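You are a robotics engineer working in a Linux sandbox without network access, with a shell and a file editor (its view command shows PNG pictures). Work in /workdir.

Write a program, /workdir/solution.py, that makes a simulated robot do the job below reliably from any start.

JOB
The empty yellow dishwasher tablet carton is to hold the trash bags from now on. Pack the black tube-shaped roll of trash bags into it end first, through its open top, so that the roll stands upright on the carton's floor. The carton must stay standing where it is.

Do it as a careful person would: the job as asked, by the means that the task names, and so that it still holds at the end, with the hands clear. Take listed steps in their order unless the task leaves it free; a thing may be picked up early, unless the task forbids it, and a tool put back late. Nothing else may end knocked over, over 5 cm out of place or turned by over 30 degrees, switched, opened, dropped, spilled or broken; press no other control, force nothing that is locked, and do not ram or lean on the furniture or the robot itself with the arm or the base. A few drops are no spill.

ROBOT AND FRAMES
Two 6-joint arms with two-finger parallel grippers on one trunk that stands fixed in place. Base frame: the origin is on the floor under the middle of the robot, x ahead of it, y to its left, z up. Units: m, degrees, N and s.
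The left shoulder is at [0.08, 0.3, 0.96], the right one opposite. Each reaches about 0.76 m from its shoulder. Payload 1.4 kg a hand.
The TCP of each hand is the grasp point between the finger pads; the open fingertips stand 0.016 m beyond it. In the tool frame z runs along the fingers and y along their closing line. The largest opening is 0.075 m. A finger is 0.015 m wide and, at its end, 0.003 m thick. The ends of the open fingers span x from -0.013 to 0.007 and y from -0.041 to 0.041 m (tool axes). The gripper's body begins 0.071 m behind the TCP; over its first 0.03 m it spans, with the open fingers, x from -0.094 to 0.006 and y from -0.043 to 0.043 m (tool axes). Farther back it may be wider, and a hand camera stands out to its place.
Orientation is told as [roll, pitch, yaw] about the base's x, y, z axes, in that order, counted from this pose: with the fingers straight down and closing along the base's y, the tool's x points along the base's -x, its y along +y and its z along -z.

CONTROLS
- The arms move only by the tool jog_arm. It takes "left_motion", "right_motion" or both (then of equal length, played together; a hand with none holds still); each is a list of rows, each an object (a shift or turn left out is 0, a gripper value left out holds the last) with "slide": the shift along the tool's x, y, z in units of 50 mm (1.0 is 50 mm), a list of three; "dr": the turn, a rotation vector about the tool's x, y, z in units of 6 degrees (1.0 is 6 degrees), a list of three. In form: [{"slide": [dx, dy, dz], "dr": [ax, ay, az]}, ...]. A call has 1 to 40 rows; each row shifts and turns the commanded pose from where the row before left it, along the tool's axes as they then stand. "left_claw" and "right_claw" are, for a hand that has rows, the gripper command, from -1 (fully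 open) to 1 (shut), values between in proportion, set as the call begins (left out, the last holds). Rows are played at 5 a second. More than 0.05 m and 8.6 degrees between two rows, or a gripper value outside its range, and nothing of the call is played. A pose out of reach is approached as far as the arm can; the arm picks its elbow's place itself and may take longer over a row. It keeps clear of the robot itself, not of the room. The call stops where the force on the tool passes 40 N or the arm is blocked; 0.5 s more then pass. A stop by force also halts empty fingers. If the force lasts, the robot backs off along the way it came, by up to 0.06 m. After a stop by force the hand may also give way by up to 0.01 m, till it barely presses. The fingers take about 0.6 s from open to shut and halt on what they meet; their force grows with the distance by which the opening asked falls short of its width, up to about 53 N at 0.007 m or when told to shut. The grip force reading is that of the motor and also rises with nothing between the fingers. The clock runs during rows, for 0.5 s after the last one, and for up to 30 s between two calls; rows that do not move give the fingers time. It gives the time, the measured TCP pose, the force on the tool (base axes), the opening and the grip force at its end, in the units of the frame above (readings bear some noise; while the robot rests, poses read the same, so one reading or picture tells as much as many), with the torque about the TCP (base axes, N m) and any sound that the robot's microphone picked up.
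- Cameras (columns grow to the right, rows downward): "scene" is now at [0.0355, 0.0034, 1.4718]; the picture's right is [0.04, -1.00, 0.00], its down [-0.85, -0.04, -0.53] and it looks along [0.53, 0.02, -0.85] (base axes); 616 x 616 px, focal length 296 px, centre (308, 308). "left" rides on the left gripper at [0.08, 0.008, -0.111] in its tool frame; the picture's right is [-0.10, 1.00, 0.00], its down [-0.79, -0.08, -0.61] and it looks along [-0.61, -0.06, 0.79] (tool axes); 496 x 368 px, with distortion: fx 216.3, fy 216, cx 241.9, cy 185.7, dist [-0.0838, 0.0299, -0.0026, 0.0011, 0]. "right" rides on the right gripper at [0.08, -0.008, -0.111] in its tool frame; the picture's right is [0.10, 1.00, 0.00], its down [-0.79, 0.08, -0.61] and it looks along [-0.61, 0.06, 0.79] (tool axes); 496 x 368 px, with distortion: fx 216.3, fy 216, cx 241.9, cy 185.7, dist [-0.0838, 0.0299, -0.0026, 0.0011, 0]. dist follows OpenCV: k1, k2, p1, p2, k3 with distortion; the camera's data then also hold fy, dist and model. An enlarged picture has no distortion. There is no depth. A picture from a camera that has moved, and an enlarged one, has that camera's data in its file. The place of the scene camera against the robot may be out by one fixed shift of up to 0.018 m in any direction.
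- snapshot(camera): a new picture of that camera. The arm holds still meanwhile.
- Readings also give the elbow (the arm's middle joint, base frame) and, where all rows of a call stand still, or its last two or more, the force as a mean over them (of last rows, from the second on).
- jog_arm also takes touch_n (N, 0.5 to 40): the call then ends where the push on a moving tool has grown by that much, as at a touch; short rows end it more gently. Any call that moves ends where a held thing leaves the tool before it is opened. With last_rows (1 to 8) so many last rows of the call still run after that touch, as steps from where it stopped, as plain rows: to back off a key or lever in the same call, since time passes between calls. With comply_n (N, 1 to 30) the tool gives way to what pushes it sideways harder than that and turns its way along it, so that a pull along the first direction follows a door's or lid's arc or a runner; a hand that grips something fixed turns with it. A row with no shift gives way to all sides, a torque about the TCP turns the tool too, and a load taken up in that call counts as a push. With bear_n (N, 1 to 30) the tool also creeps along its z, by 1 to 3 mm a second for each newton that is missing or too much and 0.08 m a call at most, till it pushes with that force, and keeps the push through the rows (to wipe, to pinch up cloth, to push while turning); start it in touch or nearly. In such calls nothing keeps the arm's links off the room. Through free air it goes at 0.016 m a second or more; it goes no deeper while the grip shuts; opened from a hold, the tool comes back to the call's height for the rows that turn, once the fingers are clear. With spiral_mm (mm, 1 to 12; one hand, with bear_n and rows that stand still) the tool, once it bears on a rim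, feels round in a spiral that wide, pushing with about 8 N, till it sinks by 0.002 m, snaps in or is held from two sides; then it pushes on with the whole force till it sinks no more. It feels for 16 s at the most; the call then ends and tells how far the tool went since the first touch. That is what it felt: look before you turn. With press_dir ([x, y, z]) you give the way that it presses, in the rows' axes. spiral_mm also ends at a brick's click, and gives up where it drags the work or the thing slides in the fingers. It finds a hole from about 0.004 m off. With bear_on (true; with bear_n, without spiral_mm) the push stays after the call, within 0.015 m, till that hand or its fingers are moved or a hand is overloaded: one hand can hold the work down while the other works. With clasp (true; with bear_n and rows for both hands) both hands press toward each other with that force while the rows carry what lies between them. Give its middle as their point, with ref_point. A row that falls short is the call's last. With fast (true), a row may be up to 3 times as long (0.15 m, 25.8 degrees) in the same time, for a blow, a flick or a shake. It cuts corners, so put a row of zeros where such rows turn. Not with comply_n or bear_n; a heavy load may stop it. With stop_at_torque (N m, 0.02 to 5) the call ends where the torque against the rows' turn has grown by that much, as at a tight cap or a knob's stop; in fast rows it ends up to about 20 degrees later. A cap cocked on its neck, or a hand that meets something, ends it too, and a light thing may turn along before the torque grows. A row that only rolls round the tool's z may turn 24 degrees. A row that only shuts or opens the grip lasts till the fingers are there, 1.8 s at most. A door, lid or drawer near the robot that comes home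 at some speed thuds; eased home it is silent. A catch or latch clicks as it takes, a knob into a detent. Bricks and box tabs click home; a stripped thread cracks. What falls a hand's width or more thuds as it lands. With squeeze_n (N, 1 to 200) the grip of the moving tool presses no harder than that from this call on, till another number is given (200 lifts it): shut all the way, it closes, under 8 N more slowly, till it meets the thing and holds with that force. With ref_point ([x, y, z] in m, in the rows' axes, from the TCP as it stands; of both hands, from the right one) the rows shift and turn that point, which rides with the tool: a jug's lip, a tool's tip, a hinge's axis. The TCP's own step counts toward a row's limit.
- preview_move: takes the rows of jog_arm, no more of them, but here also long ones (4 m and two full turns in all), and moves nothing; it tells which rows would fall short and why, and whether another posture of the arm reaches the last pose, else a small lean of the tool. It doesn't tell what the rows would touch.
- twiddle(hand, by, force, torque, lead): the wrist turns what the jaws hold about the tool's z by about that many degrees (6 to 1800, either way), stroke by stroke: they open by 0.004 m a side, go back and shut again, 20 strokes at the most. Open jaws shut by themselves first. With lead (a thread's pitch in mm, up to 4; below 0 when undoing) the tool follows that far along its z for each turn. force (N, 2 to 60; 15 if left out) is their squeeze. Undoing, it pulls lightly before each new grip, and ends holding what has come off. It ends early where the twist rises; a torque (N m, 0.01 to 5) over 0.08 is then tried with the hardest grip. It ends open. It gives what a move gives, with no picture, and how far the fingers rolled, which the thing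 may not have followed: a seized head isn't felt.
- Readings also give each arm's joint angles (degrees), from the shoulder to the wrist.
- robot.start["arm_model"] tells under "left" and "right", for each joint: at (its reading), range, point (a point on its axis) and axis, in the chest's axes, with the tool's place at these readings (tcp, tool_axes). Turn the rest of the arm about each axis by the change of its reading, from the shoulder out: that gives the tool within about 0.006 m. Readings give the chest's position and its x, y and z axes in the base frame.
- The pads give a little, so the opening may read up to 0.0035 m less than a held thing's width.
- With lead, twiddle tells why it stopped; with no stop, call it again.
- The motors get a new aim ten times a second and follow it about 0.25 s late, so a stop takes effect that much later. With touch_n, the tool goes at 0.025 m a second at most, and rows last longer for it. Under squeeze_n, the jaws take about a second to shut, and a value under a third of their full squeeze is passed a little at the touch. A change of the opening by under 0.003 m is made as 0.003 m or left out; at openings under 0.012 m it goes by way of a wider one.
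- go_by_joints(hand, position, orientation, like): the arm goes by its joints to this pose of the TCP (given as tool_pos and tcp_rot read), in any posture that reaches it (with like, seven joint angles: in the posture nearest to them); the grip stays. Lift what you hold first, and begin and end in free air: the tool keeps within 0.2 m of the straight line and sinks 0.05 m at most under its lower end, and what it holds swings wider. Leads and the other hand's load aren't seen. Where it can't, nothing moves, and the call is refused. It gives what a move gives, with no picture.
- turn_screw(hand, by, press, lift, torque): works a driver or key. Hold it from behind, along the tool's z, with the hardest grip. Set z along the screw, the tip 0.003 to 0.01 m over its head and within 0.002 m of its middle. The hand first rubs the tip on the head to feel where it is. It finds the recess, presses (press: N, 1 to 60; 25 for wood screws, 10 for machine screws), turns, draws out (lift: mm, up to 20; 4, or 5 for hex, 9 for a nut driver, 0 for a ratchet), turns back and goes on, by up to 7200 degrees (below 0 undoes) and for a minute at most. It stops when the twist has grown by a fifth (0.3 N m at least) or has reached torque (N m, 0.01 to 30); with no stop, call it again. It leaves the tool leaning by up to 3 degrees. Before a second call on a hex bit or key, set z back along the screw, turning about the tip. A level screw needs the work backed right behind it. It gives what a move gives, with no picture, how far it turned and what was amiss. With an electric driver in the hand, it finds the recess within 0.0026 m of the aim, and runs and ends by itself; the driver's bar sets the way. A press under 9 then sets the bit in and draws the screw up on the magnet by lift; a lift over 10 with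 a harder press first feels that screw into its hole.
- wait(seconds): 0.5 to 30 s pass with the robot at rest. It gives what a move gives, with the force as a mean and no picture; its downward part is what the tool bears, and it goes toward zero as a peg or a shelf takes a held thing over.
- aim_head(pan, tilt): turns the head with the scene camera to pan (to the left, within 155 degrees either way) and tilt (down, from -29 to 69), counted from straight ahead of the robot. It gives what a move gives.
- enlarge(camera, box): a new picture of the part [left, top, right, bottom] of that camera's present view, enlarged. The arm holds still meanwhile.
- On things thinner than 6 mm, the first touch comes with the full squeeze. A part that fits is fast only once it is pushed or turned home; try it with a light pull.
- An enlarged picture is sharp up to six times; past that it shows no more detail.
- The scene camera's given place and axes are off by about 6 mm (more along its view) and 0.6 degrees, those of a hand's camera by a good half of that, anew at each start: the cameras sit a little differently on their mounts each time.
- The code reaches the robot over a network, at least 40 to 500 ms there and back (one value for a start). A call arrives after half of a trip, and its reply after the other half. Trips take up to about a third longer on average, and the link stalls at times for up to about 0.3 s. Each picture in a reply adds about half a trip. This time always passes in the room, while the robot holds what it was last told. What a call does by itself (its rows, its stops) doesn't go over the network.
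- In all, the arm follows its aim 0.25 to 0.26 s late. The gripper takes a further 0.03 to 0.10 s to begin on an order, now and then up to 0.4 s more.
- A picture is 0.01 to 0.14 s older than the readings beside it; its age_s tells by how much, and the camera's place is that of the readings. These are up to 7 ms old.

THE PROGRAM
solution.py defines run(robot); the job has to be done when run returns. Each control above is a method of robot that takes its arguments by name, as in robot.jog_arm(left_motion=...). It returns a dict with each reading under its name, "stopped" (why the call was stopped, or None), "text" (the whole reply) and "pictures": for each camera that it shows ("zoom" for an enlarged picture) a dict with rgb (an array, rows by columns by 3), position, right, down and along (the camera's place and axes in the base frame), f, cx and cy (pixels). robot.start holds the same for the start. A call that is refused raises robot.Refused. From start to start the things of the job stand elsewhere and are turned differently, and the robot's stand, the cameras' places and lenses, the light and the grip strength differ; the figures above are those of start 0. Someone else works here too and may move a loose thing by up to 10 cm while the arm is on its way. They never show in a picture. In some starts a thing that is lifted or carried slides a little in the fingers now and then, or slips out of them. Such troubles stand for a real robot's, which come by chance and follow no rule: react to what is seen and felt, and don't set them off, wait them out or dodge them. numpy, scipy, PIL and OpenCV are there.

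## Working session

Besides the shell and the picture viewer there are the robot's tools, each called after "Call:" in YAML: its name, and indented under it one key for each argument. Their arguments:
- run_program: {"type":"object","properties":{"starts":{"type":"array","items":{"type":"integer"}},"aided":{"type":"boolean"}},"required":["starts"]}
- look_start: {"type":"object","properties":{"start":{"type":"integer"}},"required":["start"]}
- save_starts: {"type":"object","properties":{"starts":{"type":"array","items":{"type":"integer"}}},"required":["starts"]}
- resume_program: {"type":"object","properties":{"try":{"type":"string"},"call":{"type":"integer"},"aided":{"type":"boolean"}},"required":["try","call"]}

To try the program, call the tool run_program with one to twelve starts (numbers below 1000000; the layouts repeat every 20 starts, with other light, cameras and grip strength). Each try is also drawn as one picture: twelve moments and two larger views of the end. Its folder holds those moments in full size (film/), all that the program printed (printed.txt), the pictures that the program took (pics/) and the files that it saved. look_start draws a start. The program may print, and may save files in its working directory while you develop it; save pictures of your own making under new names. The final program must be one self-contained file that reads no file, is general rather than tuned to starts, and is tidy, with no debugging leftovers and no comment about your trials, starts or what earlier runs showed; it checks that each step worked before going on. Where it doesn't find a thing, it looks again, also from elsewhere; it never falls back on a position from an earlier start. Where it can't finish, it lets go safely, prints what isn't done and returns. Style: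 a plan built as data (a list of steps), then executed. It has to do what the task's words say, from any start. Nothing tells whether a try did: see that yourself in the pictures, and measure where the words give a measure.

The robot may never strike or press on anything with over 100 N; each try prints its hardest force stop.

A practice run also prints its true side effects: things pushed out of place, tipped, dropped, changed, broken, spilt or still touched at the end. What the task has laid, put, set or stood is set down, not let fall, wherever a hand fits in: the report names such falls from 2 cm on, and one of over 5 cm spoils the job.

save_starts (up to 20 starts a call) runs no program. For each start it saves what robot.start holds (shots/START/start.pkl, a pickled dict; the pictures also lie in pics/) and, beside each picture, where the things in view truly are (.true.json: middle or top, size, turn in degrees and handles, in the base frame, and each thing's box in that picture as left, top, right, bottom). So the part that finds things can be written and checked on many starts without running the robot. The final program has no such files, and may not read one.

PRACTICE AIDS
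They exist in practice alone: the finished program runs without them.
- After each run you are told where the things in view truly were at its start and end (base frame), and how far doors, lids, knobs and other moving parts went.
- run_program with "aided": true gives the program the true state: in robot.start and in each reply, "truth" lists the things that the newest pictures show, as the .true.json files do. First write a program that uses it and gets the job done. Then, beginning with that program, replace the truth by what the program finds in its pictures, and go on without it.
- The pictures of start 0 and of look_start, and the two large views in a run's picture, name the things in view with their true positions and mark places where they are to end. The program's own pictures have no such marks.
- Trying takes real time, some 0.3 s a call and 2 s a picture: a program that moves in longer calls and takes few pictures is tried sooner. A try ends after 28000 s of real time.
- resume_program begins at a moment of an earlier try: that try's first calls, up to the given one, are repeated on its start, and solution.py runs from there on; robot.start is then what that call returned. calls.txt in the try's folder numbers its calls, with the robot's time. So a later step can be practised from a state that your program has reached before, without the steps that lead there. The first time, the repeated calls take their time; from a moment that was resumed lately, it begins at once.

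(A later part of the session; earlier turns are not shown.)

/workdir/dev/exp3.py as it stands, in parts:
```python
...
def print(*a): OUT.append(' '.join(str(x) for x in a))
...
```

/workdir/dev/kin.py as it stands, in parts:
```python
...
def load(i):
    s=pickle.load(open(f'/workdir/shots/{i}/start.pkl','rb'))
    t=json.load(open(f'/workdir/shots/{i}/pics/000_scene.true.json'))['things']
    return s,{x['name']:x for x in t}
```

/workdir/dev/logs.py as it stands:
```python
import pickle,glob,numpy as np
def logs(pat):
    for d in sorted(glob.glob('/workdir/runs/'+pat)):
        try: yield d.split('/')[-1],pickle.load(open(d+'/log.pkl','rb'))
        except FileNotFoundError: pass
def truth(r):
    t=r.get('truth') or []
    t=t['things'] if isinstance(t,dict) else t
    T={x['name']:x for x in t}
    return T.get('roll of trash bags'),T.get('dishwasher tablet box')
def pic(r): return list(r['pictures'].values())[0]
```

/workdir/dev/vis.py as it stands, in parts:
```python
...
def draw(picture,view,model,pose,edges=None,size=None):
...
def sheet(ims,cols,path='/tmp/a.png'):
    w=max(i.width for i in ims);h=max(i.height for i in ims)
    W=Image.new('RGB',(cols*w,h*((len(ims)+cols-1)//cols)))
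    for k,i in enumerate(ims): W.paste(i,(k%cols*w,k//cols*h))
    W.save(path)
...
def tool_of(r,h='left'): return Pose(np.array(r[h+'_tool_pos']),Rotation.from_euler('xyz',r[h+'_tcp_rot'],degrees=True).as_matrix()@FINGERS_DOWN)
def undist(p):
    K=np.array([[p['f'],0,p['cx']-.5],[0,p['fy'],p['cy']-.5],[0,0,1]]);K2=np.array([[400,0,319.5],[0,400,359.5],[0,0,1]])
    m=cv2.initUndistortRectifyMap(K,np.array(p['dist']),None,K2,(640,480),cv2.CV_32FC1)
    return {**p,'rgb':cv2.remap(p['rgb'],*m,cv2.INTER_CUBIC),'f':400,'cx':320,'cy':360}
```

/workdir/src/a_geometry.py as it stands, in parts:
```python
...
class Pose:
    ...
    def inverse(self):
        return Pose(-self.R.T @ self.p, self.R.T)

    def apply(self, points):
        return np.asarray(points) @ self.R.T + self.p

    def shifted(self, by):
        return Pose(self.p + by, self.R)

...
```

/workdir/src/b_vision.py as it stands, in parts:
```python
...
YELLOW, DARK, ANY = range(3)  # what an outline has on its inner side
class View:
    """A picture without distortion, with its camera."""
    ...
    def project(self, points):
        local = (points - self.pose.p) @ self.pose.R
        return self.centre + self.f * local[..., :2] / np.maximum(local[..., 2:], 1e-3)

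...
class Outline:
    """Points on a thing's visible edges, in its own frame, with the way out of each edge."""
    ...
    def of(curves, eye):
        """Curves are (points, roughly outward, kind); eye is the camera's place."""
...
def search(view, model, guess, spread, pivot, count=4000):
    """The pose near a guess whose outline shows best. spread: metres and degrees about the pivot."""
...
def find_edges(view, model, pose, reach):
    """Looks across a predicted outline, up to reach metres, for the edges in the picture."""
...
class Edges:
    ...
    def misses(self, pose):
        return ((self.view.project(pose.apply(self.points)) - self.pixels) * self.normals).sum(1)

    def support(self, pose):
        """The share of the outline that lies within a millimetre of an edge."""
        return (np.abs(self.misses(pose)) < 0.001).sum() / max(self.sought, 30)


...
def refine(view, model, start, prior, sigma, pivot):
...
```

View /tmp/a.png

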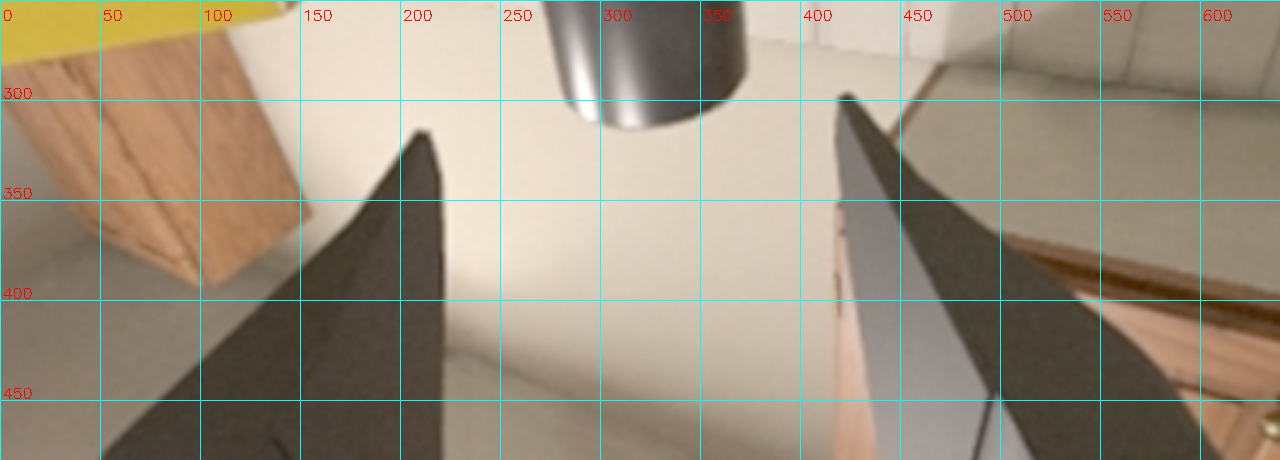

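```bash
cd /workdir/dev; cat > fing1.py <<'EOF'
from vis import *
import pickle
n,L=next(logs('005_start67'));D=dict(L);p=undist(pic(D['pre_left']));v=View(p);H=tool_of(D['pre']);cam=H.inverse()@v.pose
def bp(u,k,val):
    d=cam.R@np.r_[(np.array(u)-v.centre)/v.f,1];return cam.p+d*(val-cam.p[k])/d[k]
Ls=[bp(u,0,.007) for u in((208,317),(175,362),(50,478))]+[bp(u,1,-.0375) for u in((219,337),(221,480))]
Rs=[bp(u,0,.007) for u in((427,298),(459,339),(565,422))]+[bp(u,1,.0375) for u in((418,318),(438,480))]
print(np.array(Ls)*1000,np.array(Rs)*1000,sep='\n')
V=(np.array(Ls)*[1,-1,1]+np.array(Rs))/2
V[3:]=[[-.002,.0375,.014],[-.04,.0375,-.03]]
def model(eye,V):
    cs=[]
    for s in(1,-1):
        W=V*[1,s,1]
        for a,b,n,o in((0,1,8,s*Y),(1,2,12,s*Y),(3,4,14,-s*Y)): cs.append((np.linspace(W[a],W[b],n+2)[1:-1],o,DARK))
        cs.append((np.linspace([.007,s*.0383,W[0,2]],[.007,s*.0397,W[0,2]],3),Z,DARK))
    return Outline.of(cs,eye)
data=[]
for n,L in logs('00[45]*'):
    D=dict(L);p=undist(pic(D['pre_left']));data.append([n,p,View(p),tool_of(D['pre'])])
for i in range(20):
    s=pickle.load(open(f'../shots/{i}/start.pkl','rb'))
    for h in('left','right'):
        p=undist(s['pictures'][h]);data.append([f'{i}{h}',p,View(p),tool_of(s,h)])
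sig=np.array([.004,.004,.004,.05,.05,.05]);O=np.zeros(3)
V0=V.copy()
for d in data: d.append(search(d[2],partial(model,V=V),d[3],np.array([.01,.01,.01,0,0,0]),O,1500)[0])
for it in range(5):
    E=[]
    for d in data:
        m=partial(model,V=V);d[4],e=refine(d[2],m,d[4],d[3],sig,O);e=find_edges(d[2],m,d[4],.004 if it<2 else .0015)
        eye=d[4].inverse().apply(d[2].pose.p);o=m(eye);idx=[np.argmin(np.linalg.norm(o.points-q,axis=1)) for q in e.points]
        J=np.stack([(model(eye,V+1e-5*np.eye(15)[k].reshape(5,3)).points-o.points)[idx]/1e-5 for k in range(15)],-1);E.append((e,J))
    w=np.array([[.3,5,.3],[.3,5,5],[.3,5,5],[10,.3,10],[20,.3,20]]).ravel()
    def res(x):
        out=[]
        for i,((e,J),d) in enumerate(zip(E,data)):
            P=d[4].shifted(x[15+3*i:][:3]*1e-3)
            m=((e.view.project(P.apply(e.points+J@x[:15]*1e-3))-e.pixels)*e.normals).sum(1)/(.001 if it<2 else .0003)
            out+=[e.weights*np.sign(m)*np.sqrt(np.log1p(m*m)),(P.p-d[3].p)/.003]
        return np.concatenate(out+[(x[:15]+(V-V0).ravel()*1000)/w])
    r=least_squares(res,np.zeros(15+3*len(data)),max_nfev=8);V=V+r.x[:15].reshape(5,3)*1e-3
    for i,d in enumerate(data): d[4]=d[4].shifted(r.x[15+3*i:][:3]*1e-3)
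print(V*1000)
ims=[];S=[]
for d in data:
    P,e=refine(d[2],m,d[4],d[3],sig,O);S.append(np.r_[d[3].R.T@(P.p-d[3].p)*1000,100*e.support(P),1000*np.median(np.abs(e.misses(P)))])
    if d[0][:2]=='00':print(d[0],S[-1])
    ims.append(draw(d[1],d[2],m,P,e).crop((0,270,640,480)).resize((480,158)))
S=np.array(S);print(S.mean(0),S.std(0),S[:,3].min())
sheet(ims[8:17],3)
EOF
python3 fing1.py
```

```text
[[  7.  -41.5  17.3]
 [  7.  -46.4  -9.3]
 [  7.  -64.5 -52.1]
 [  1.6 -37.5  11.3]
 [-31.6 -37.5 -27.2]]
[[  7.   39.4  17.5]
 [  7.   43.6  -9.1]
 [  7.   58.3 -45.3]
 [ -3.9  37.5  21.6]
 [-42.2  37.5 -24.9]]
[[  7.   40.   16.8]
 [  7.1  44.7  -9.4]
 [  7.2  60.9 -48.1]
 [-11.3  37.5  10. ]
 [-90.5  37.7 -92.8]]
004_start0 [ 0.5  0.7  0.5 91.2  0.1]
004_start1 [ 0.6 -1.2 -2.2 94.7  0.1]
004_start3 [  3.5   0.4 -10.  100.    0.1]
004_start5 [-5.2  1.5  1.5 91.2  0. ]
005_start109 [-7.1 -0.1  1.4 94.6  0.1]
005_start130 [ 3.8  3.3 -3.1 93.   0.1]
005_start151 [ 0.  -0.2 -3.5 96.4  0.1]
005_start174 [ 1.5  3.  -0.4 98.2  0.1]
005_start24 [-2.2 -0.7 -0.9 93.   0.1]
005_start46 [-0.4 -2.3 -4.6 96.4  0.1]
005_start67 [ 0.7 -1.2 -0.8 94.7  0.1]
005_start88 [-3.9  5.5 -2.2 96.4  0.2]
[-1.3  0.2 -1.6 82.7  0.1] [ 3.   1.7  3.2 13.1  0.1] 35.18518518518518
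```

View /tmp/a.png

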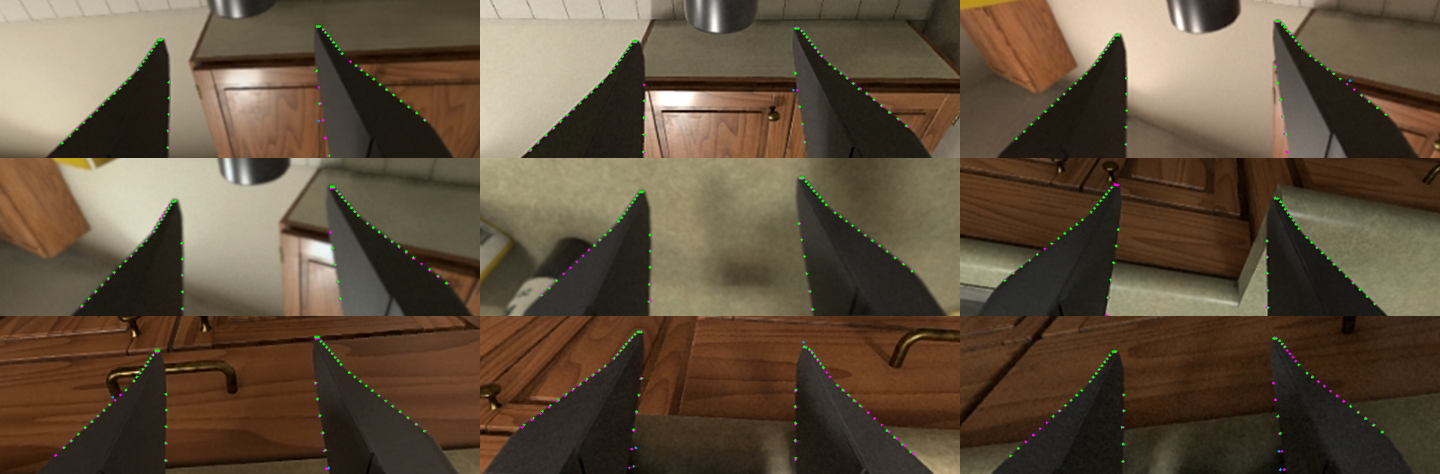

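```bash
cd /workdir && ls -la . src dev runs && cat src/a_geometry.py src/b_vision.py
```

```text
.:
total 40
drwxr-xr-x  8 agent agent 4096 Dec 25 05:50 .
drwxr-xr-x 22 root  root  4096 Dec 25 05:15 ..
drwxr-xr-x  2 agent agent 4096 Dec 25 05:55 dev
drwxr-xr-x  2 agent agent 4096 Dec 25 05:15 pics
drwxr-xr-x 16 agent agent 4096 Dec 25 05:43 runs
drwxr-xr-x 22 agent agent 4096 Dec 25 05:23 shots
-rw-r--r--  1 agent agent 6930 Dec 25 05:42 solution.py
drwxr-xr-x  2 agent agent 4096 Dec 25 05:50 src
drwxr-xr-x  3 agent agent 4096 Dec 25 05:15 start0

dev:
total 76
drwxr-xr-x 2 agent agent 4096 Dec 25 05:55 .
drwxr-xr-x 8 agent agent 4096 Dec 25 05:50 ..
-rw-r--r-- 1 agent agent 1883 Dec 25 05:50 cal_carton.py
-rw-r--r-- 1 agent agent 1436 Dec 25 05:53 cal_roll.py
-rw-r--r-- 1 agent agent 2518 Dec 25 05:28 exp1.py
-rw-r--r-- 1 agent agent 1948 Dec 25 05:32 exp2.py
-rw-r--r-- 1 agent agent 4371 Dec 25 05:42 exp3.py
-rw-r--r-- 1 agent agent 2559 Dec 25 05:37 exp_base.py
-rw-r--r-- 1 agent agent  627 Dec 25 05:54 fing0.py
-rw-r--r-- 1 agent agent 2813 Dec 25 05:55 fing1.py
-rw-r--r-- 1 agent agent 1577 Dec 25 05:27 kin.py
-rw-r--r-- 1 agent agent  452 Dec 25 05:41 logs.py
-rw-r--r-- 1 agent agent  500 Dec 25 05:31 mont.py
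-rw-r--r-- 1 agent agent 1119 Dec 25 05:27 reach.py
-rw-r--r-- 1 agent agent 1040 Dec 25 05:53 t_hand.py
-rw-r--r-- 1 agent agent 1248 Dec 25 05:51 t_roll.py
-rw-r--r-- 1 agent agent  642 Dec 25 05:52 view_ik.py
-rw-r--r-- 1 agent agent 1584 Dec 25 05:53 vis.py

runs:
total 64
drwxr-xr-x 16 agent agent 4096 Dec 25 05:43 .
drwxr-xr-x  8 agent agent 4096 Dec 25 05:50 ..
drwxr-xr-x  4 agent agent 4096 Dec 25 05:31 002_start2
drwxr-xr-x  4 agent agent 4096 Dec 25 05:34 003_start2
drwxr-xr-x  4 agent agent 4096 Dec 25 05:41 004_start0
drwxr-xr-x  4 agent agent 4096 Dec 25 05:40 004_start1
drwxr-xr-x  4 agent agent 4096 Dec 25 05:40 004_start3
drwxr-xr-x  4 agent agent 4096 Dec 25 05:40 004_start5
drwxr-xr-x  4 agent agent 4096 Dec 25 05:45 005_start109
drwxr-xr-x  4 agent agent 4096 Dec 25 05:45 005_start130
drwxr-xr-x  4 agent agent 4096 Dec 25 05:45 005_start151
drwxr-xr-x  4 agent agent 4096 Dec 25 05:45 005_start174
drwxr-xr-x  4 agent agent 4096 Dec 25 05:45 005_start24
drwxr-xr-x  4 agent agent 4096 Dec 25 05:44 005_start46
drwxr-xr-x  4 agent agent 4096 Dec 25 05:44 005_start67
drwxr-xr-x  4 agent agent 4096 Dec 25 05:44 005_start88

src:
total 24
drwxr-xr-x 2 agent agent 4096 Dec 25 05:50 .
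drwxr-xr-x 8 agent agent 4096 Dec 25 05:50 ..
-rw-r--r-- 1 agent agent 2212 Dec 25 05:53 a_geometry.py
-rw-r--r-- 1 agent agent 9509 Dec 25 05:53 b_vision.py
import warnings
from dataclasses import dataclass

import cv2
import numpy as np
from scipy.optimize import least_squares
from scipy.spatial.transform import Rotation

# Known sizes, in metres.
COUNTER_Z = 0.91
CARTON_BODY = np.array([0.073, 0.034])  # half length and half width
CARTON_RIM = np.array([0.069, 0.0315])
CARTON_PANEL = (0.030, 0.129)  # half width and top of the white print on each end
CARTON_HEIGHT = 0.175
CARTON_FLOOR = 0.003
ROLL_RADIUS = 0.0256
ROLL_LENGTH = 0.19
ROLL_BEVEL = 0.0012
ROLL_BAND = (0.057, 0.127)  # the label lies between these heights, the rest is black

X, Y, Z = np.eye(3)
FINGERS_DOWN = np.diag([-1.0, 1.0, -1.0])


# ---------------------------------------------------------------- geometry

def unit(v):
    v = np.asarray(v, float)
    return v / (np.linalg.norm(v, axis=-1, keepdims=True) + 1e-12)


def turn(rotvec):
    """Rotation matrices of rotation vectors given in degrees."""
    return Rotation.from_rotvec(rotvec, degrees=True).as_matrix()


def rotvec_of(matrix):
    return Rotation.from_matrix(matrix).as_rotvec(degrees=True)


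def turn_onto(a, b):
    """The smallest rotation that takes the direction a to the direction b."""
    normal = np.cross(a, b)
    return turn(unit(normal) * np.degrees(np.arctan2(np.linalg.norm(normal), a @ b)))


def heading(azimuth):
    return turn(azimuth * Z) @ X


def azimuth_of(v):
    return float(np.degrees(np.arctan2(v[1], v[0])))


def tool_axes(azimuth, dip=0.0, twist=0.0):
    """The tool's axes with the fingers pointing along an azimuth, dipped below level."""
    return turn(azimuth * Z) @ turn((dip - 90) * Y) @ FINGERS_DOWN @ turn(twist * Z)


@dataclass
class Pose:
    p: np.ndarray
    R: np.ndarray

    def __matmul__(self, other):
        return Pose(self.p + self.R @ other.p, self.R @ other.R)

    def inverse(self):
        return Pose(-self.R.T @ self.p, self.R.T)

    def apply(self, points):
        return np.asarray(points) @ self.R.T + self.p

    def shifted(self, by):
        return Pose(self.p + by, self.R)

    @property
    def axis(self):
        return self.R[:, 2]

    @property
    def tilt(self):
        return float(np.degrees(np.arccos(np.clip(self.R[2, 2], -1, 1))))


# ---------------------------------------------------------------- vision

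YELLOW, DARK, ANY = range(3)  # what an outline has on its inner side


class View:
    """A picture without distortion, with its camera."""

    def __init__(self, picture):
        rgb = cv2.GaussianBlur(picture["rgb"].astype(np.float32), (0, 0), 0.7)
        yellow = (rgb[..., :2].min(-1) - rgb[..., 2]) / (rgb[..., 1] + 20)
        self.features = np.dstack([np.log(rgb + 20), np.clip((yellow - 0.2) / 0.5, 0, 1)])
        self.size = np.array(rgb.shape[1::-1])
        self.f = picture["f"]
        self.centre = np.array([picture["cx"], picture["cy"]])
        axes = np.array([picture[k] for k in ("right", "down", "along")]).T
        self.pose = Pose(np.array(picture["position"]), Rotation.from_matrix(axes).as_matrix())

    def project(self, points):
        local = (points - self.pose.p) @ self.pose.R
        return self.centre + self.f * local[..., :2] / np.maximum(local[..., 2:], 1e-3)

    def shows(self, pixels):
        return ((pixels > 2) & (pixels < self.size - 2)).all(-1)

    def sample(self, pixels):
        where = (pixels - 0.5).astype(np.float32)
        return cv2.remap(self.features, where, None, cv2.INTER_LINEAR, borderMode=cv2.BORDER_REPLICATE)


@dataclass
class Outline:
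    """Points on a thing's visible edges, in its own frame, with the way out of each edge."""
    points: np.ndarray
    outward: np.ndarray
    kinds: np.ndarray

    @staticmethod
    def of(curves, eye):
        """Curves are (points, roughly outward, kind); eye is the camera's place."""
        points, outward, kinds = [], [], []
        for curve, rough, kind in curves:
            across = unit(np.cross(np.gradient(curve, axis=0), curve - eye))
            points.append(curve)
            outward.append(across * np.sign((across * rough).sum(-1, keepdims=True)))
            kinds.append(np.full(len(curve), kind))
        return Outline(*map(np.concatenate, (points, outward, kinds)))


def carton_outline(eye):
    """The carton's edges that show from eye. Its frame: the middle of its foot, x along its length."""
    (body_x, body_y), (rim_x, rim_y), (panel_y, panel_z), top = CARTON_BODY, CARTON_RIM, CARTON_PANEL, CARTON_HEIGHT
    above = eye[2] > top + 0.02
    curves = []

    def line(start, end, outward, kind):
        count = int(np.linalg.norm(np.subtract(end, start)) / 0.005)
        curves.append((np.linspace(start, end, count), outward, kind))

    def facing(k, side):
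        return (side * eye[k] - CARTON_BODY[k]) / np.linalg.norm(eye[:2])

    for s in (1, -1):
        end, side = facing(0, s), facing(1, s)
        if side > 0.1 or above:
            line([-0.058, s * rim_y, top], [0.058, s * rim_y, top], Z, YELLOW if side > 0.1 else ANY)
        if end > 0.1 or above:
            line([s * rim_x, -0.02, top], [s * rim_x, 0.02, top], Z, YELLOW if end > 0.1 else ANY)
        if side > 0.25:
            line([-0.065, s * body_y, 0], [0.065, s * body_y, 0], -Z, YELLOW)
        if end > 0.25:
            line([s * body_x, -0.026, 0], [s * body_x, 0.026, 0], -Z, YELLOW)
            line([s * body_x, -0.022, panel_z], [s * body_x, 0.022, panel_z], -Z, YELLOW)
        for t in (1, -1):
            side = facing(1, t)
            if end > 0.25:
                line([s * body_x, t * panel_y, 0.015], [s * body_x, t * panel_y, 0.125], -t * Y, YELLOW)
            if (end > 0.25 and side < -0.1) or (side > 0.25 and end < 0):
                line([s * body_x, t * body_y, 0.01], [s * body_x, t * body_y, 0.14], t * Y if end > 0 else s * X, YELLOW)
    return Outline.of(curves, eye)


def roll_outline(eye, low=0.0, high=ROLL_LENGTH):
    """The roll's silhouette between two heights. Its frame: the middle of its foot, z along it."""
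    toward = np.arctan2(eye[1], eye[0])
    graze = np.arccos(min(ROLL_RADIUS / (np.linalg.norm(eye[:2]) + 1e-9), 1))
    curves = []

    def spokes(angles):
        return np.stack([np.cos(toward + angles), np.sin(toward + angles), np.zeros_like(angles)], -1)

    for start, end, kind in ((0, ROLL_BAND[0], DARK), (*ROLL_BAND, ANY), (ROLL_BAND[1], ROLL_LENGTH, DARK)):
        heights = np.arange(max(start, low) + 0.004, min(end, high) - 0.002, 0.004)
        if len(heights) > 1:
            curves += [(ROLL_RADIUS * spoke + heights[:, None] * Z, spoke, kind)
                       for spoke in spokes(np.array([graze, -graze]))]
    arc = np.linspace(-1.15, 1.15, 17)
    for height, outward, bevel in ((0, -Z, 0), (ROLL_LENGTH, Z, ROLL_BEVEL)):
        if low <= height <= high:
            rim = spokes(arc + np.pi * ((eye - height * Z) @ outward > 0))
            curves.append((ROLL_RADIUS * rim + height * Z - bevel * (rim + outward), rim + outward, DARK))
    for height, outward in zip(ROLL_BAND, (Z, -Z)):
        if low <= height <= high:
            curves.append((ROLL_RADIUS * spokes(arc[2:-2]) + height * Z, outward, DARK))
    return Outline.of(curves, eye)


def contrast(inner, outer, kinds):
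    """How well the colours on the two sides of outline points suit their kinds of edge."""
    step = outer - inner
    return np.select([kinds == YELLOW, kinds == DARK],
                     [-step[..., 3], step[..., :3].mean(-1)], np.abs(step[..., :3]).mean(-1))


def scores(view, outline, places, axes, blur):
    """The mean contrast along an outline for many poses, taken blur metres to each side of it."""
    sides = [view.project((outline.points + side * blur * outline.outward) @ axes.transpose(0, 2, 1) + places[:, None])
             for side in (-1, 1)]
    strength = np.tanh(2 * contrast(*map(view.sample, sides), outline.kinds))
    return (strength * view.shows(sides[0]) * view.shows(sides[1])).mean(1)


def search(view, model, guess, spread, pivot, count=4000):
    """The pose near a guess whose outline shows best. spread: metres and degrees about the pivot."""
    rng = np.random.default_rng(0)
    outline = model(guess.inverse().apply(view.pose.p))
    steps = rng.uniform(-1, 1, (count, 6))
    for blur, jitter in ((0.006, 0.2), (0.004, 0.1), (0.003, 0.05), (0.002, 0.02), (0.0015, 0)):
        axes = turn(steps[:, 3:] * spread[3:]) @ guess.R
        places = guess.apply(pivot) + steps[:, :3] * spread[:3] - axes @ pivot
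        score = scores(view, outline, places, axes, blur)
        order = np.argsort(-score)
        steps = np.repeat(steps[order[:40]], 30, axis=0)
        steps = np.clip(steps + rng.normal(0, jitter, steps.shape), -1.2, 1.2)
    return Pose(places[order[0]], axes[order[0]]), score[order[0]]


def find_edges(view, model, pose, reach):
    """Looks across a predicted outline, up to reach metres, for the edges in the picture."""
    outline = model(pose.inverse().apply(view.pose.p))
    pixels = view.project(pose.apply(outline.points))
    scale = view.f / np.linalg.norm(pose.apply(outline.points) - view.pose.p, axis=1)
    normals = unit(view.project(pose.apply(outline.points + 0.001 * outline.outward)) - pixels)
    along = normals[:, ::-1] * [1, -1]
    half = max(5, int(2 * reach * scale.mean()))
    offsets = np.arange(-half - 3, half + 4) / 2
    across = pixels[:, None] + offsets[:, None] * normals[:, None]
    profile = np.mean([view.sample(across + (k * scale[:, None] * along)[:, None])
                       for k in np.linspace(-0.002, 0.002, 5)], axis=0)
    strength = contrast(profile[:, :-4], profile[:, 4:], outline.kinds[:, None])
    offsets = offsets[2:-2]
    peak = (strength * np.exp(-0.5 * (offsets / offsets[-1]) ** 2))[:, 1:-1].argmax(1) + 1
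    left, top, right = (strength[np.arange(len(peak)), peak + k] for k in (-1, 0, 1))
    offset = offsets[peak] + 0.25 * np.clip((right - left) / np.maximum(2 * top - left - right, 1e-6), -1, 1)
    shown = view.shows(pixels)
    good = shown & (top > 0.05)
    return Edges(view, outline.points[good], (pixels + offset[:, None] * normals)[good],
                 (normals / scale[:, None])[good], np.sqrt(np.minimum(top[good] / 0.2, 1)), shown.sum())


@dataclass
class Edges:
    """Edge pixels matched to points of a model."""
    view: View
    points: np.ndarray
    pixels: np.ndarray
    normals: np.ndarray
    weights: np.ndarray
    sought: int

    def misses(self, pose):
        return ((self.view.project(pose.apply(self.points)) - self.pixels) * self.normals).sum(1)

    def support(self, pose):
        """The share of the outline that lies within a millimetre of an edge."""
        return (np.abs(self.misses(pose)) < 0.001).sum() / max(self.sought, 30)


def solve(edges, start, prior, sigma, pivot, tolerance):
    """The pose that suits the edges best and keeps near the prior."""
    def pose_at(step):
        axes = turn(step[3:] * sigma[3:]) @ prior.R
        return Pose(prior.apply(pivot) + step[:3] * sigma[:3] - axes @ pivot, axes)

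    def residuals(step):
        misses = np.concatenate([e.misses(pose_at(step)) for e in edges]) / tolerance
        weights = np.concatenate([e.weights for e in edges])
        return np.r_[0.7 * weights * np.sign(misses) * np.sqrt(np.log1p(misses ** 2)), step]

    step = np.r_[start.apply(pivot) - prior.apply(pivot), rotvec_of(start.R @ prior.R.T)] / sigma
    return pose_at(least_squares(residuals, step, max_nfev=20).x)


def refine(view, model, start, prior, sigma, pivot):
    pose = start
    for reach, tolerance in ((0.005, 0.0015), (0.003, 0.0008), (0.002, 0.0004)):
        edges = find_edges(view, model, pose, reach)
        pose = solve([edges], pose, prior, sigma, pivot, tolerance)
    return pose, edges
```

```bash
cd /workdir && cat dev/exp_base.py dev/exp3.py dev/kin.py dev/vis.py dev/logs.py
```

```text
import numpy as np, pickle
from scipy.spatial.transform import Rotation as Rot
np.set_printoptions(precision=4,suppress=True,linewidth=170)
R0=np.diag([-1.,1,-1])
def rpy(r): return Rot.from_euler('xyz',r,degrees=True).as_matrix()@R0
def to_rpy(R): return Rot.from_matrix(R@R0.T).as_euler('xyz',degrees=True)
def tool(az,down,roll=0):
    return Rot.from_euler('z',az,degrees=True).as_matrix()@Rot.from_euler('y',down-90,degrees=True).as_matrix()@R0@Rot.from_euler('z',roll,degrees=True).as_matrix()
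LOG=[]
TR={}
def note(tag,r):
    LOG.append((tag,{k:v for k,v in r.items()}))
    t=r.get('truth')
    if t:
        for x in (t['things'] if isinstance(t,dict) else t): TR[x['name']]=x
    return r
def show(tag):
    a=TR['roll of trash bags'];b=TR['dishwasher tablet box']
    print('   truth',tag,'roll',a['centre'],'tilt',a['tilt'],'yaw',a['yaw'],a['foot_top_z'],'| box',b['centre'],b['yaw'],b['tilt'])
class Hand:
    def __init__(s,robot,name):
        s.robot=robot;s.name=name;s.read(robot.start);s.p=s.mp.copy();s.R=s.mR.copy()
    def read(s,r):
        s.mp=np.array(r[s.name+'_tool_pos']);s.mR=rpy(r[s.name+'_tcp_rot']);s.last=r
    def go(s,tag,*ways,step=.03,ang=6,hold=0,claw=None,**kw):
        rows=[]
        for p,R in ways:
            p=np.array(p,float);rv=Rot.from_matrix(s.R.T@R).as_rotvec()
            n=max(1,int(np.ceil(max(np.linalg.norm(p-s.p)/step,np.degrees(np.linalg.norm(rv))/ang))))
            d=(p-s.p)/n;M=Rot.from_rotvec(rv/n).as_matrix()
            for i in range(n):
                rows.append({'slide':(s.R.T@d/.05).tolist(),'dr':(np.degrees(rv/n)/6).tolist()})
                s.p=s.p+d;s.R=s.R@M
        rows+=[{'slide':[0,0,0]}]*hold
        for k in range(0,len(rows),40):
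            a={s.name+'_motion':rows[k:k+40]}
            if claw is not None:a[s.name+'_claw']=claw
            r=note(tag,s.robot.jog_arm(**a,**kw));s.read(r)
        n=s.name
        e=s.mR.T@(s.mp-s.p)*1000;print(f"{tag}: t={r['time_s']} at={s.mp} up,side,fwd={(e*[-1,1,1]).round(1)} rot={np.degrees(Rot.from_matrix(s.R.T@s.mR).as_rotvec()).round(1)} Fz={r[n+'_force'][2]} gap={r[n+'_finger_gap']} gf={r[n+'_grip_force']} stop={r['stopped']}")
        return r
def project(c,P):
    d=np.atleast_2d(P)-c['position'];z=d@c['along']
    return np.c_[c['cx']+c['f']*(d@c['right'])/z,c['cy']+c['f']*(d@c['down'])/z]
def zoom(robot,tag,cam,c,P,m=8):
    u=project(c,P);lo=u.min(0)-m;hi=u.max(0)+m;mid=(lo+hi)/2;h=(hi-lo).max()/2
    return note(tag,robot.enlarge(camera=cam,box=[int(mid[0]-h),int(mid[1]-h),int(mid[0]+h),int(mid[1]+h)]))
import builtins
OUT=[]
def print(*a): OUT.append(' '.join(str(x) for x in a))
def run(robot):
    try: body(robot)
    finally:
        pickle.dump(LOG,open('log.pkl','wb'));open('out.txt','w').write('\n'.join(OUT))
        builtins.print([o for o in OUT if o in('MOVED','LOST')])
cube=np.array([[a,b,d] for a in(-1,1) for b in(-1,1) for d in(-1,1)])
def servo(L,p,R):
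    dp=L.mR.T@(L.p-L.mp);dR=L.mR.T@L.R
    return (np.array(p)+R@dp,R@dR)
def dirv(az): return np.array([np.cos(np.radians(az)),np.sin(np.radians(az)),0])
def tr(): return np.array(TR['roll of trash bags']['centre']),np.array(TR['dishwasher tablet box']['centre']),TR['dishwasher tablet box']['yaw']
def clearance(roll,az,box,yaw):
    u=dirv(az);v=dirv(az+90)
    P=np.array([roll+a*u+b*v for a in np.arange(-.25,.02,.01) for b in np.array([-1,0,1])*np.interp(a,[-.06,.016],[.065,.042])])-box
    q=np.abs(np.c_[P@dirv(yaw),P@dirv(yaw+90)])-[.075,.036]
    return (np.linalg.norm(np.maximum(q,0),axis=1)+np.minimum(q.max(1),0)).min()
def look(robot,tag,held=False):
    r=note(tag+'_scene',robot.snapshot(camera='scene'));c=r['pictures']['scene'];show(tag)
    return c
def body(robot):
    note('start',robot.start);show('start')
    L=Hand(robot,'left')
    note('head',robot.aim_head(pan=3,tilt=46))
    c=look(robot,'first');roll,box,yaw=tr()
    zoom(robot,'zbox','scene',c,box+cube*[.07,.07,.088]);zoom(robot,'zroll','scene',c,roll+cube*[.03,.03,.095])
    az0=np.degrees(np.arctan2(L.p[1]-.3,L.p[0]-.06))
    S=np.array([.06,.3,0])
    if L.p[2]<1: L.go('up',(L.p-.015*dirv(az0)+[0,0,.02],L.R),(L.p-.015*dirv(az0)+[0,0,.12],L.R))
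    rad=np.degrees(np.arctan2(roll[1]-.3,roll[0]-.06))
    L.go('ready',(S+.27*dirv(rad)+[0,0,1.12],tool(rad,0)),hold=1)
    for k in range(4):
        c=look(robot,'ready');roll,box,yaw=tr()
        rad=np.degrees(np.arctan2(roll[1]-.3,roll[0]-.06))
        az=max(rad+np.arange(-40,41,5),key=lambda a:min(clearance(roll,a,box,yaw),.03)-abs(a-rad)*1e-4)
        print('az',az,rad,clearance(roll,az,box,yaw))
        u=dirv(az);T=tool(az,0);G=np.array([roll[0],roll[1],1.09])
        L.go('pre',servo(L,G-.085*u,T),hold=1)
        c=look(robot,'pre');note('pre_left',robot.snapshot(camera='left'));note('pre_leftz',robot.enlarge(camera='left',box=[100,0,380,208]))
        if np.linalg.norm(tr()[0]-roll)>.005: print('MOVED');continue
        L.go('in',servo(L,G,T),step=.015,hold=1)
        c=look(robot,'in');note('in_left',robot.snapshot(camera='left'));note('in_leftz',robot.enlarge(camera='left',box=[70,0,410,252]))
        if np.linalg.norm(tr()[0]-roll)>.005: print('MOVED');L.go('back',servo(L,G-.12*u,T));continue
        break
    L.go('shut',hold=5,claw=1);note('shut_left',robot.snapshot(camera='left'));look(robot,'shut')
    zg=L.mp[2]
    L.go('lift',(L.p+[0,0,.03],tool(az,-4)),(L.p+[0,0,.235],tool(az,-4)),step=.02,hold=1)
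    look(robot,'lift');note('lift_left',robot.snapshot(camera='left'));roll,box,yaw=tr()
    if L.last['left_finger_gap']<.04: print('LOST');robot.wait(seconds=3);look(robot,'lost');return
    az2=np.degrees(np.arctan2(box[1]-.3,box[0]-.06));T=tool(az2,0)
    goal=box-.015*dirv(yaw)*(dirv(yaw)@dirv(az2))
    L.go('over',servo(L,[goal[0],goal[1],zg+.215],T),step=.02,hold=2)
    if L.last['left_finger_gap']<.04: print('LOST');robot.wait(seconds=3);look(robot,'lost');return
    note('over_left',robot.snapshot(camera='left'))
    for k,h in enumerate((1.195,1.19,1.16,1.11,1.06,1.03,1.018,1.012,1.006)):
        c=look(robot,f'd{k}');roll,box,yaw=tr()
        goal=box-.015*dirv(yaw)*(dirv(yaw)@dirv(az2))
        d=roll-goal;print('      along',round(1000*d@dirv(yaw)),'across',round(1000*d@dirv(yaw+90)),'tcp-roll',(L.mp-roll)*1000)
        if k in(0,1,2,3,4): zoom(robot,f'zheld{k}','scene',c,roll-[0,0,.02]+cube*[.03,.03,.085])
        if k in(0,3): zoom(robot,f'zbox{k}','scene',c,box+cube*[.07,.07,.088])
        L.go('down',servo(L,L.mp+np.array([goal[0],goal[1],h])-roll,T) if k<7 else (L.p-[0,0,.006],L.R),step=.01)
        if L.last['left_finger_gap']<.04: print('LOST');robot.wait(seconds=3);look(robot,'lost');return
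    look(robot,'landed');note('landed_left',robot.snapshot(camera='left'))
    r=L.go('open',hold=4,claw=-1);look(robot,'open')
    u=L.R[:,2]
    L.go('out',(L.p+[0,0,.03],L.R),(L.p+[0,0,.04]-.12*u,L.R))
    c=look(robot,'out');zoom(robot,'zend','scene',c,box+[0,0,.01]+cube*[.07,.07,.098])
import numpy as np, pickle, json
from scipy.spatial.transform import Rotation as Rot
from scipy.optimize import least_squares
R0=np.diag([-1.,1,-1])
def rpy(r): return Rot.from_euler('xyz',r,degrees=True).as_matrix()@R0
def to_rpy(R): return Rot.from_matrix(R@R0.T).as_euler('xyz',degrees=True)
def tool(az,down,roll=0):
    return Rot.from_euler('z',az,degrees=True).as_matrix()@Rot.from_euler('y',down-90,degrees=True).as_matrix()@R0@Rot.from_euler('z',roll,degrees=True).as_matrix()
class Arm:
    def __init__(s,m,chest):
        s.at=np.array(m['at']);s.rng=np.array(m['range']);s.pt=np.array(m['point'])+chest;s.ax=np.array(m['axis'])
        s.tcp=np.array(m['tcp'])+chest;s.R=np.array(m['tool_axes']).T
        s.idx=[i for i in range(7) if s.rng[i,1]>s.rng[i,0]]
    def fk(s,q):
        p=s.tcp.copy();R=s.R.copy()
        for i in s.idx[::-1]:
            M=Rot.from_rotvec(s.ax[i]/np.linalg.norm(s.ax[i])*np.radians(q[i]-s.at[i])).as_matrix()
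            p=s.pt[i]+M@(p-s.pt[i]);R=M@R
        return p,R
    def ik(s,p,R,q0=None):
        q=np.array(q0 if q0 is not None else [0,0,0,90,0,90,0],float)
        def f(x):
            q[s.idx]=x;a,B=s.fk(q)
            return np.r_[a-p,0.2*Rot.from_matrix(B@R.T).as_rotvec()]
        r=least_squares(f,q[s.idx].copy(),bounds=(s.rng[s.idx,0],s.rng[s.idx,1]))
        q[s.idx]=r.x
        return q.copy(),np.linalg.norm(r.fun)
def load(i):
    s=pickle.load(open(f'/workdir/shots/{i}/start.pkl','rb'))
    t=json.load(open(f'/workdir/shots/{i}/pics/000_scene.true.json'))['things']
    return s,{x['name']:x for x in t}
exec(open('/workdir/src/a_geometry.py').read()+open('/workdir/src/b_vision.py').read())
from logs import *
from PIL import Image
np.set_printoptions(precision=1,suppress=True,linewidth=170)
def draw(picture,view,model,pose,edges=None,size=None):
    im=picture['rgb'].copy()
    o=model(pose.inverse().apply(view.pose.p))
    for p in view.project(pose.apply(o.points)):
        if np.abs(p).max()<5000: cv2.circle(im,(int(p[0]*4-2),int(p[1]*4-2)),6,(255,0,255),-1,shift=2)
    if edges is not None:
        for p,m in zip(edges.pixels,edges.misses(pose)): cv2.circle(im,(int(p[0]*4-2),int(p[1]*4-2)),6,(0,255,0) if abs(m)<.001 else (0,160,255),-1,shift=2)
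    im=Image.fromarray(im)
    return im.resize((size,int(size*im.height/im.width)),Image.LANCZOS) if size else im
def sheet(ims,cols,path='/tmp/a.png'):
    w=max(i.width for i in ims);h=max(i.height for i in ims)
    W=Image.new('RGB',(cols*w,h*((len(ims)+cols-1)//cols)))
    for k,i in enumerate(ims): W.paste(i,(k%cols*w,k//cols*h))
    W.save(path)
def true_carton(b): return Pose(np.array([*b['centre'][:2],.91]),turn(b['yaw']*Z))
from functools import partial
def tool_of(r,h='left'): return Pose(np.array(r[h+'_tool_pos']),Rotation.from_euler('xyz',r[h+'_tcp_rot'],degrees=True).as_matrix()@FINGERS_DOWN)
def undist(p):
    K=np.array([[p['f'],0,p['cx']-.5],[0,p['fy'],p['cy']-.5],[0,0,1]]);K2=np.array([[400,0,319.5],[0,400,359.5],[0,0,1]])
    m=cv2.initUndistortRectifyMap(K,np.array(p['dist']),None,K2,(640,480),cv2.CV_32FC1)
    return {**p,'rgb':cv2.remap(p['rgb'],*m,cv2.INTER_CUBIC),'f':400,'cx':320,'cy':360}
import pickle,glob,numpy as np
def logs(pat):
    for d in sorted(glob.glob('/workdir/runs/'+pat)):
        try: yield d.split('/')[-1],pickle.load(open(d+'/log.pkl','rb'))
        except FileNotFoundError: pass
def truth(r):
    t=r.get('truth') or []
    t=t['things'] if isinstance(t,dict) else t
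    T={x['name']:x for x in t}
    return T.get('roll of trash bags'),T.get('dishwasher tablet box')
def pic(r): return list(r['pictures'].values())[0]
```

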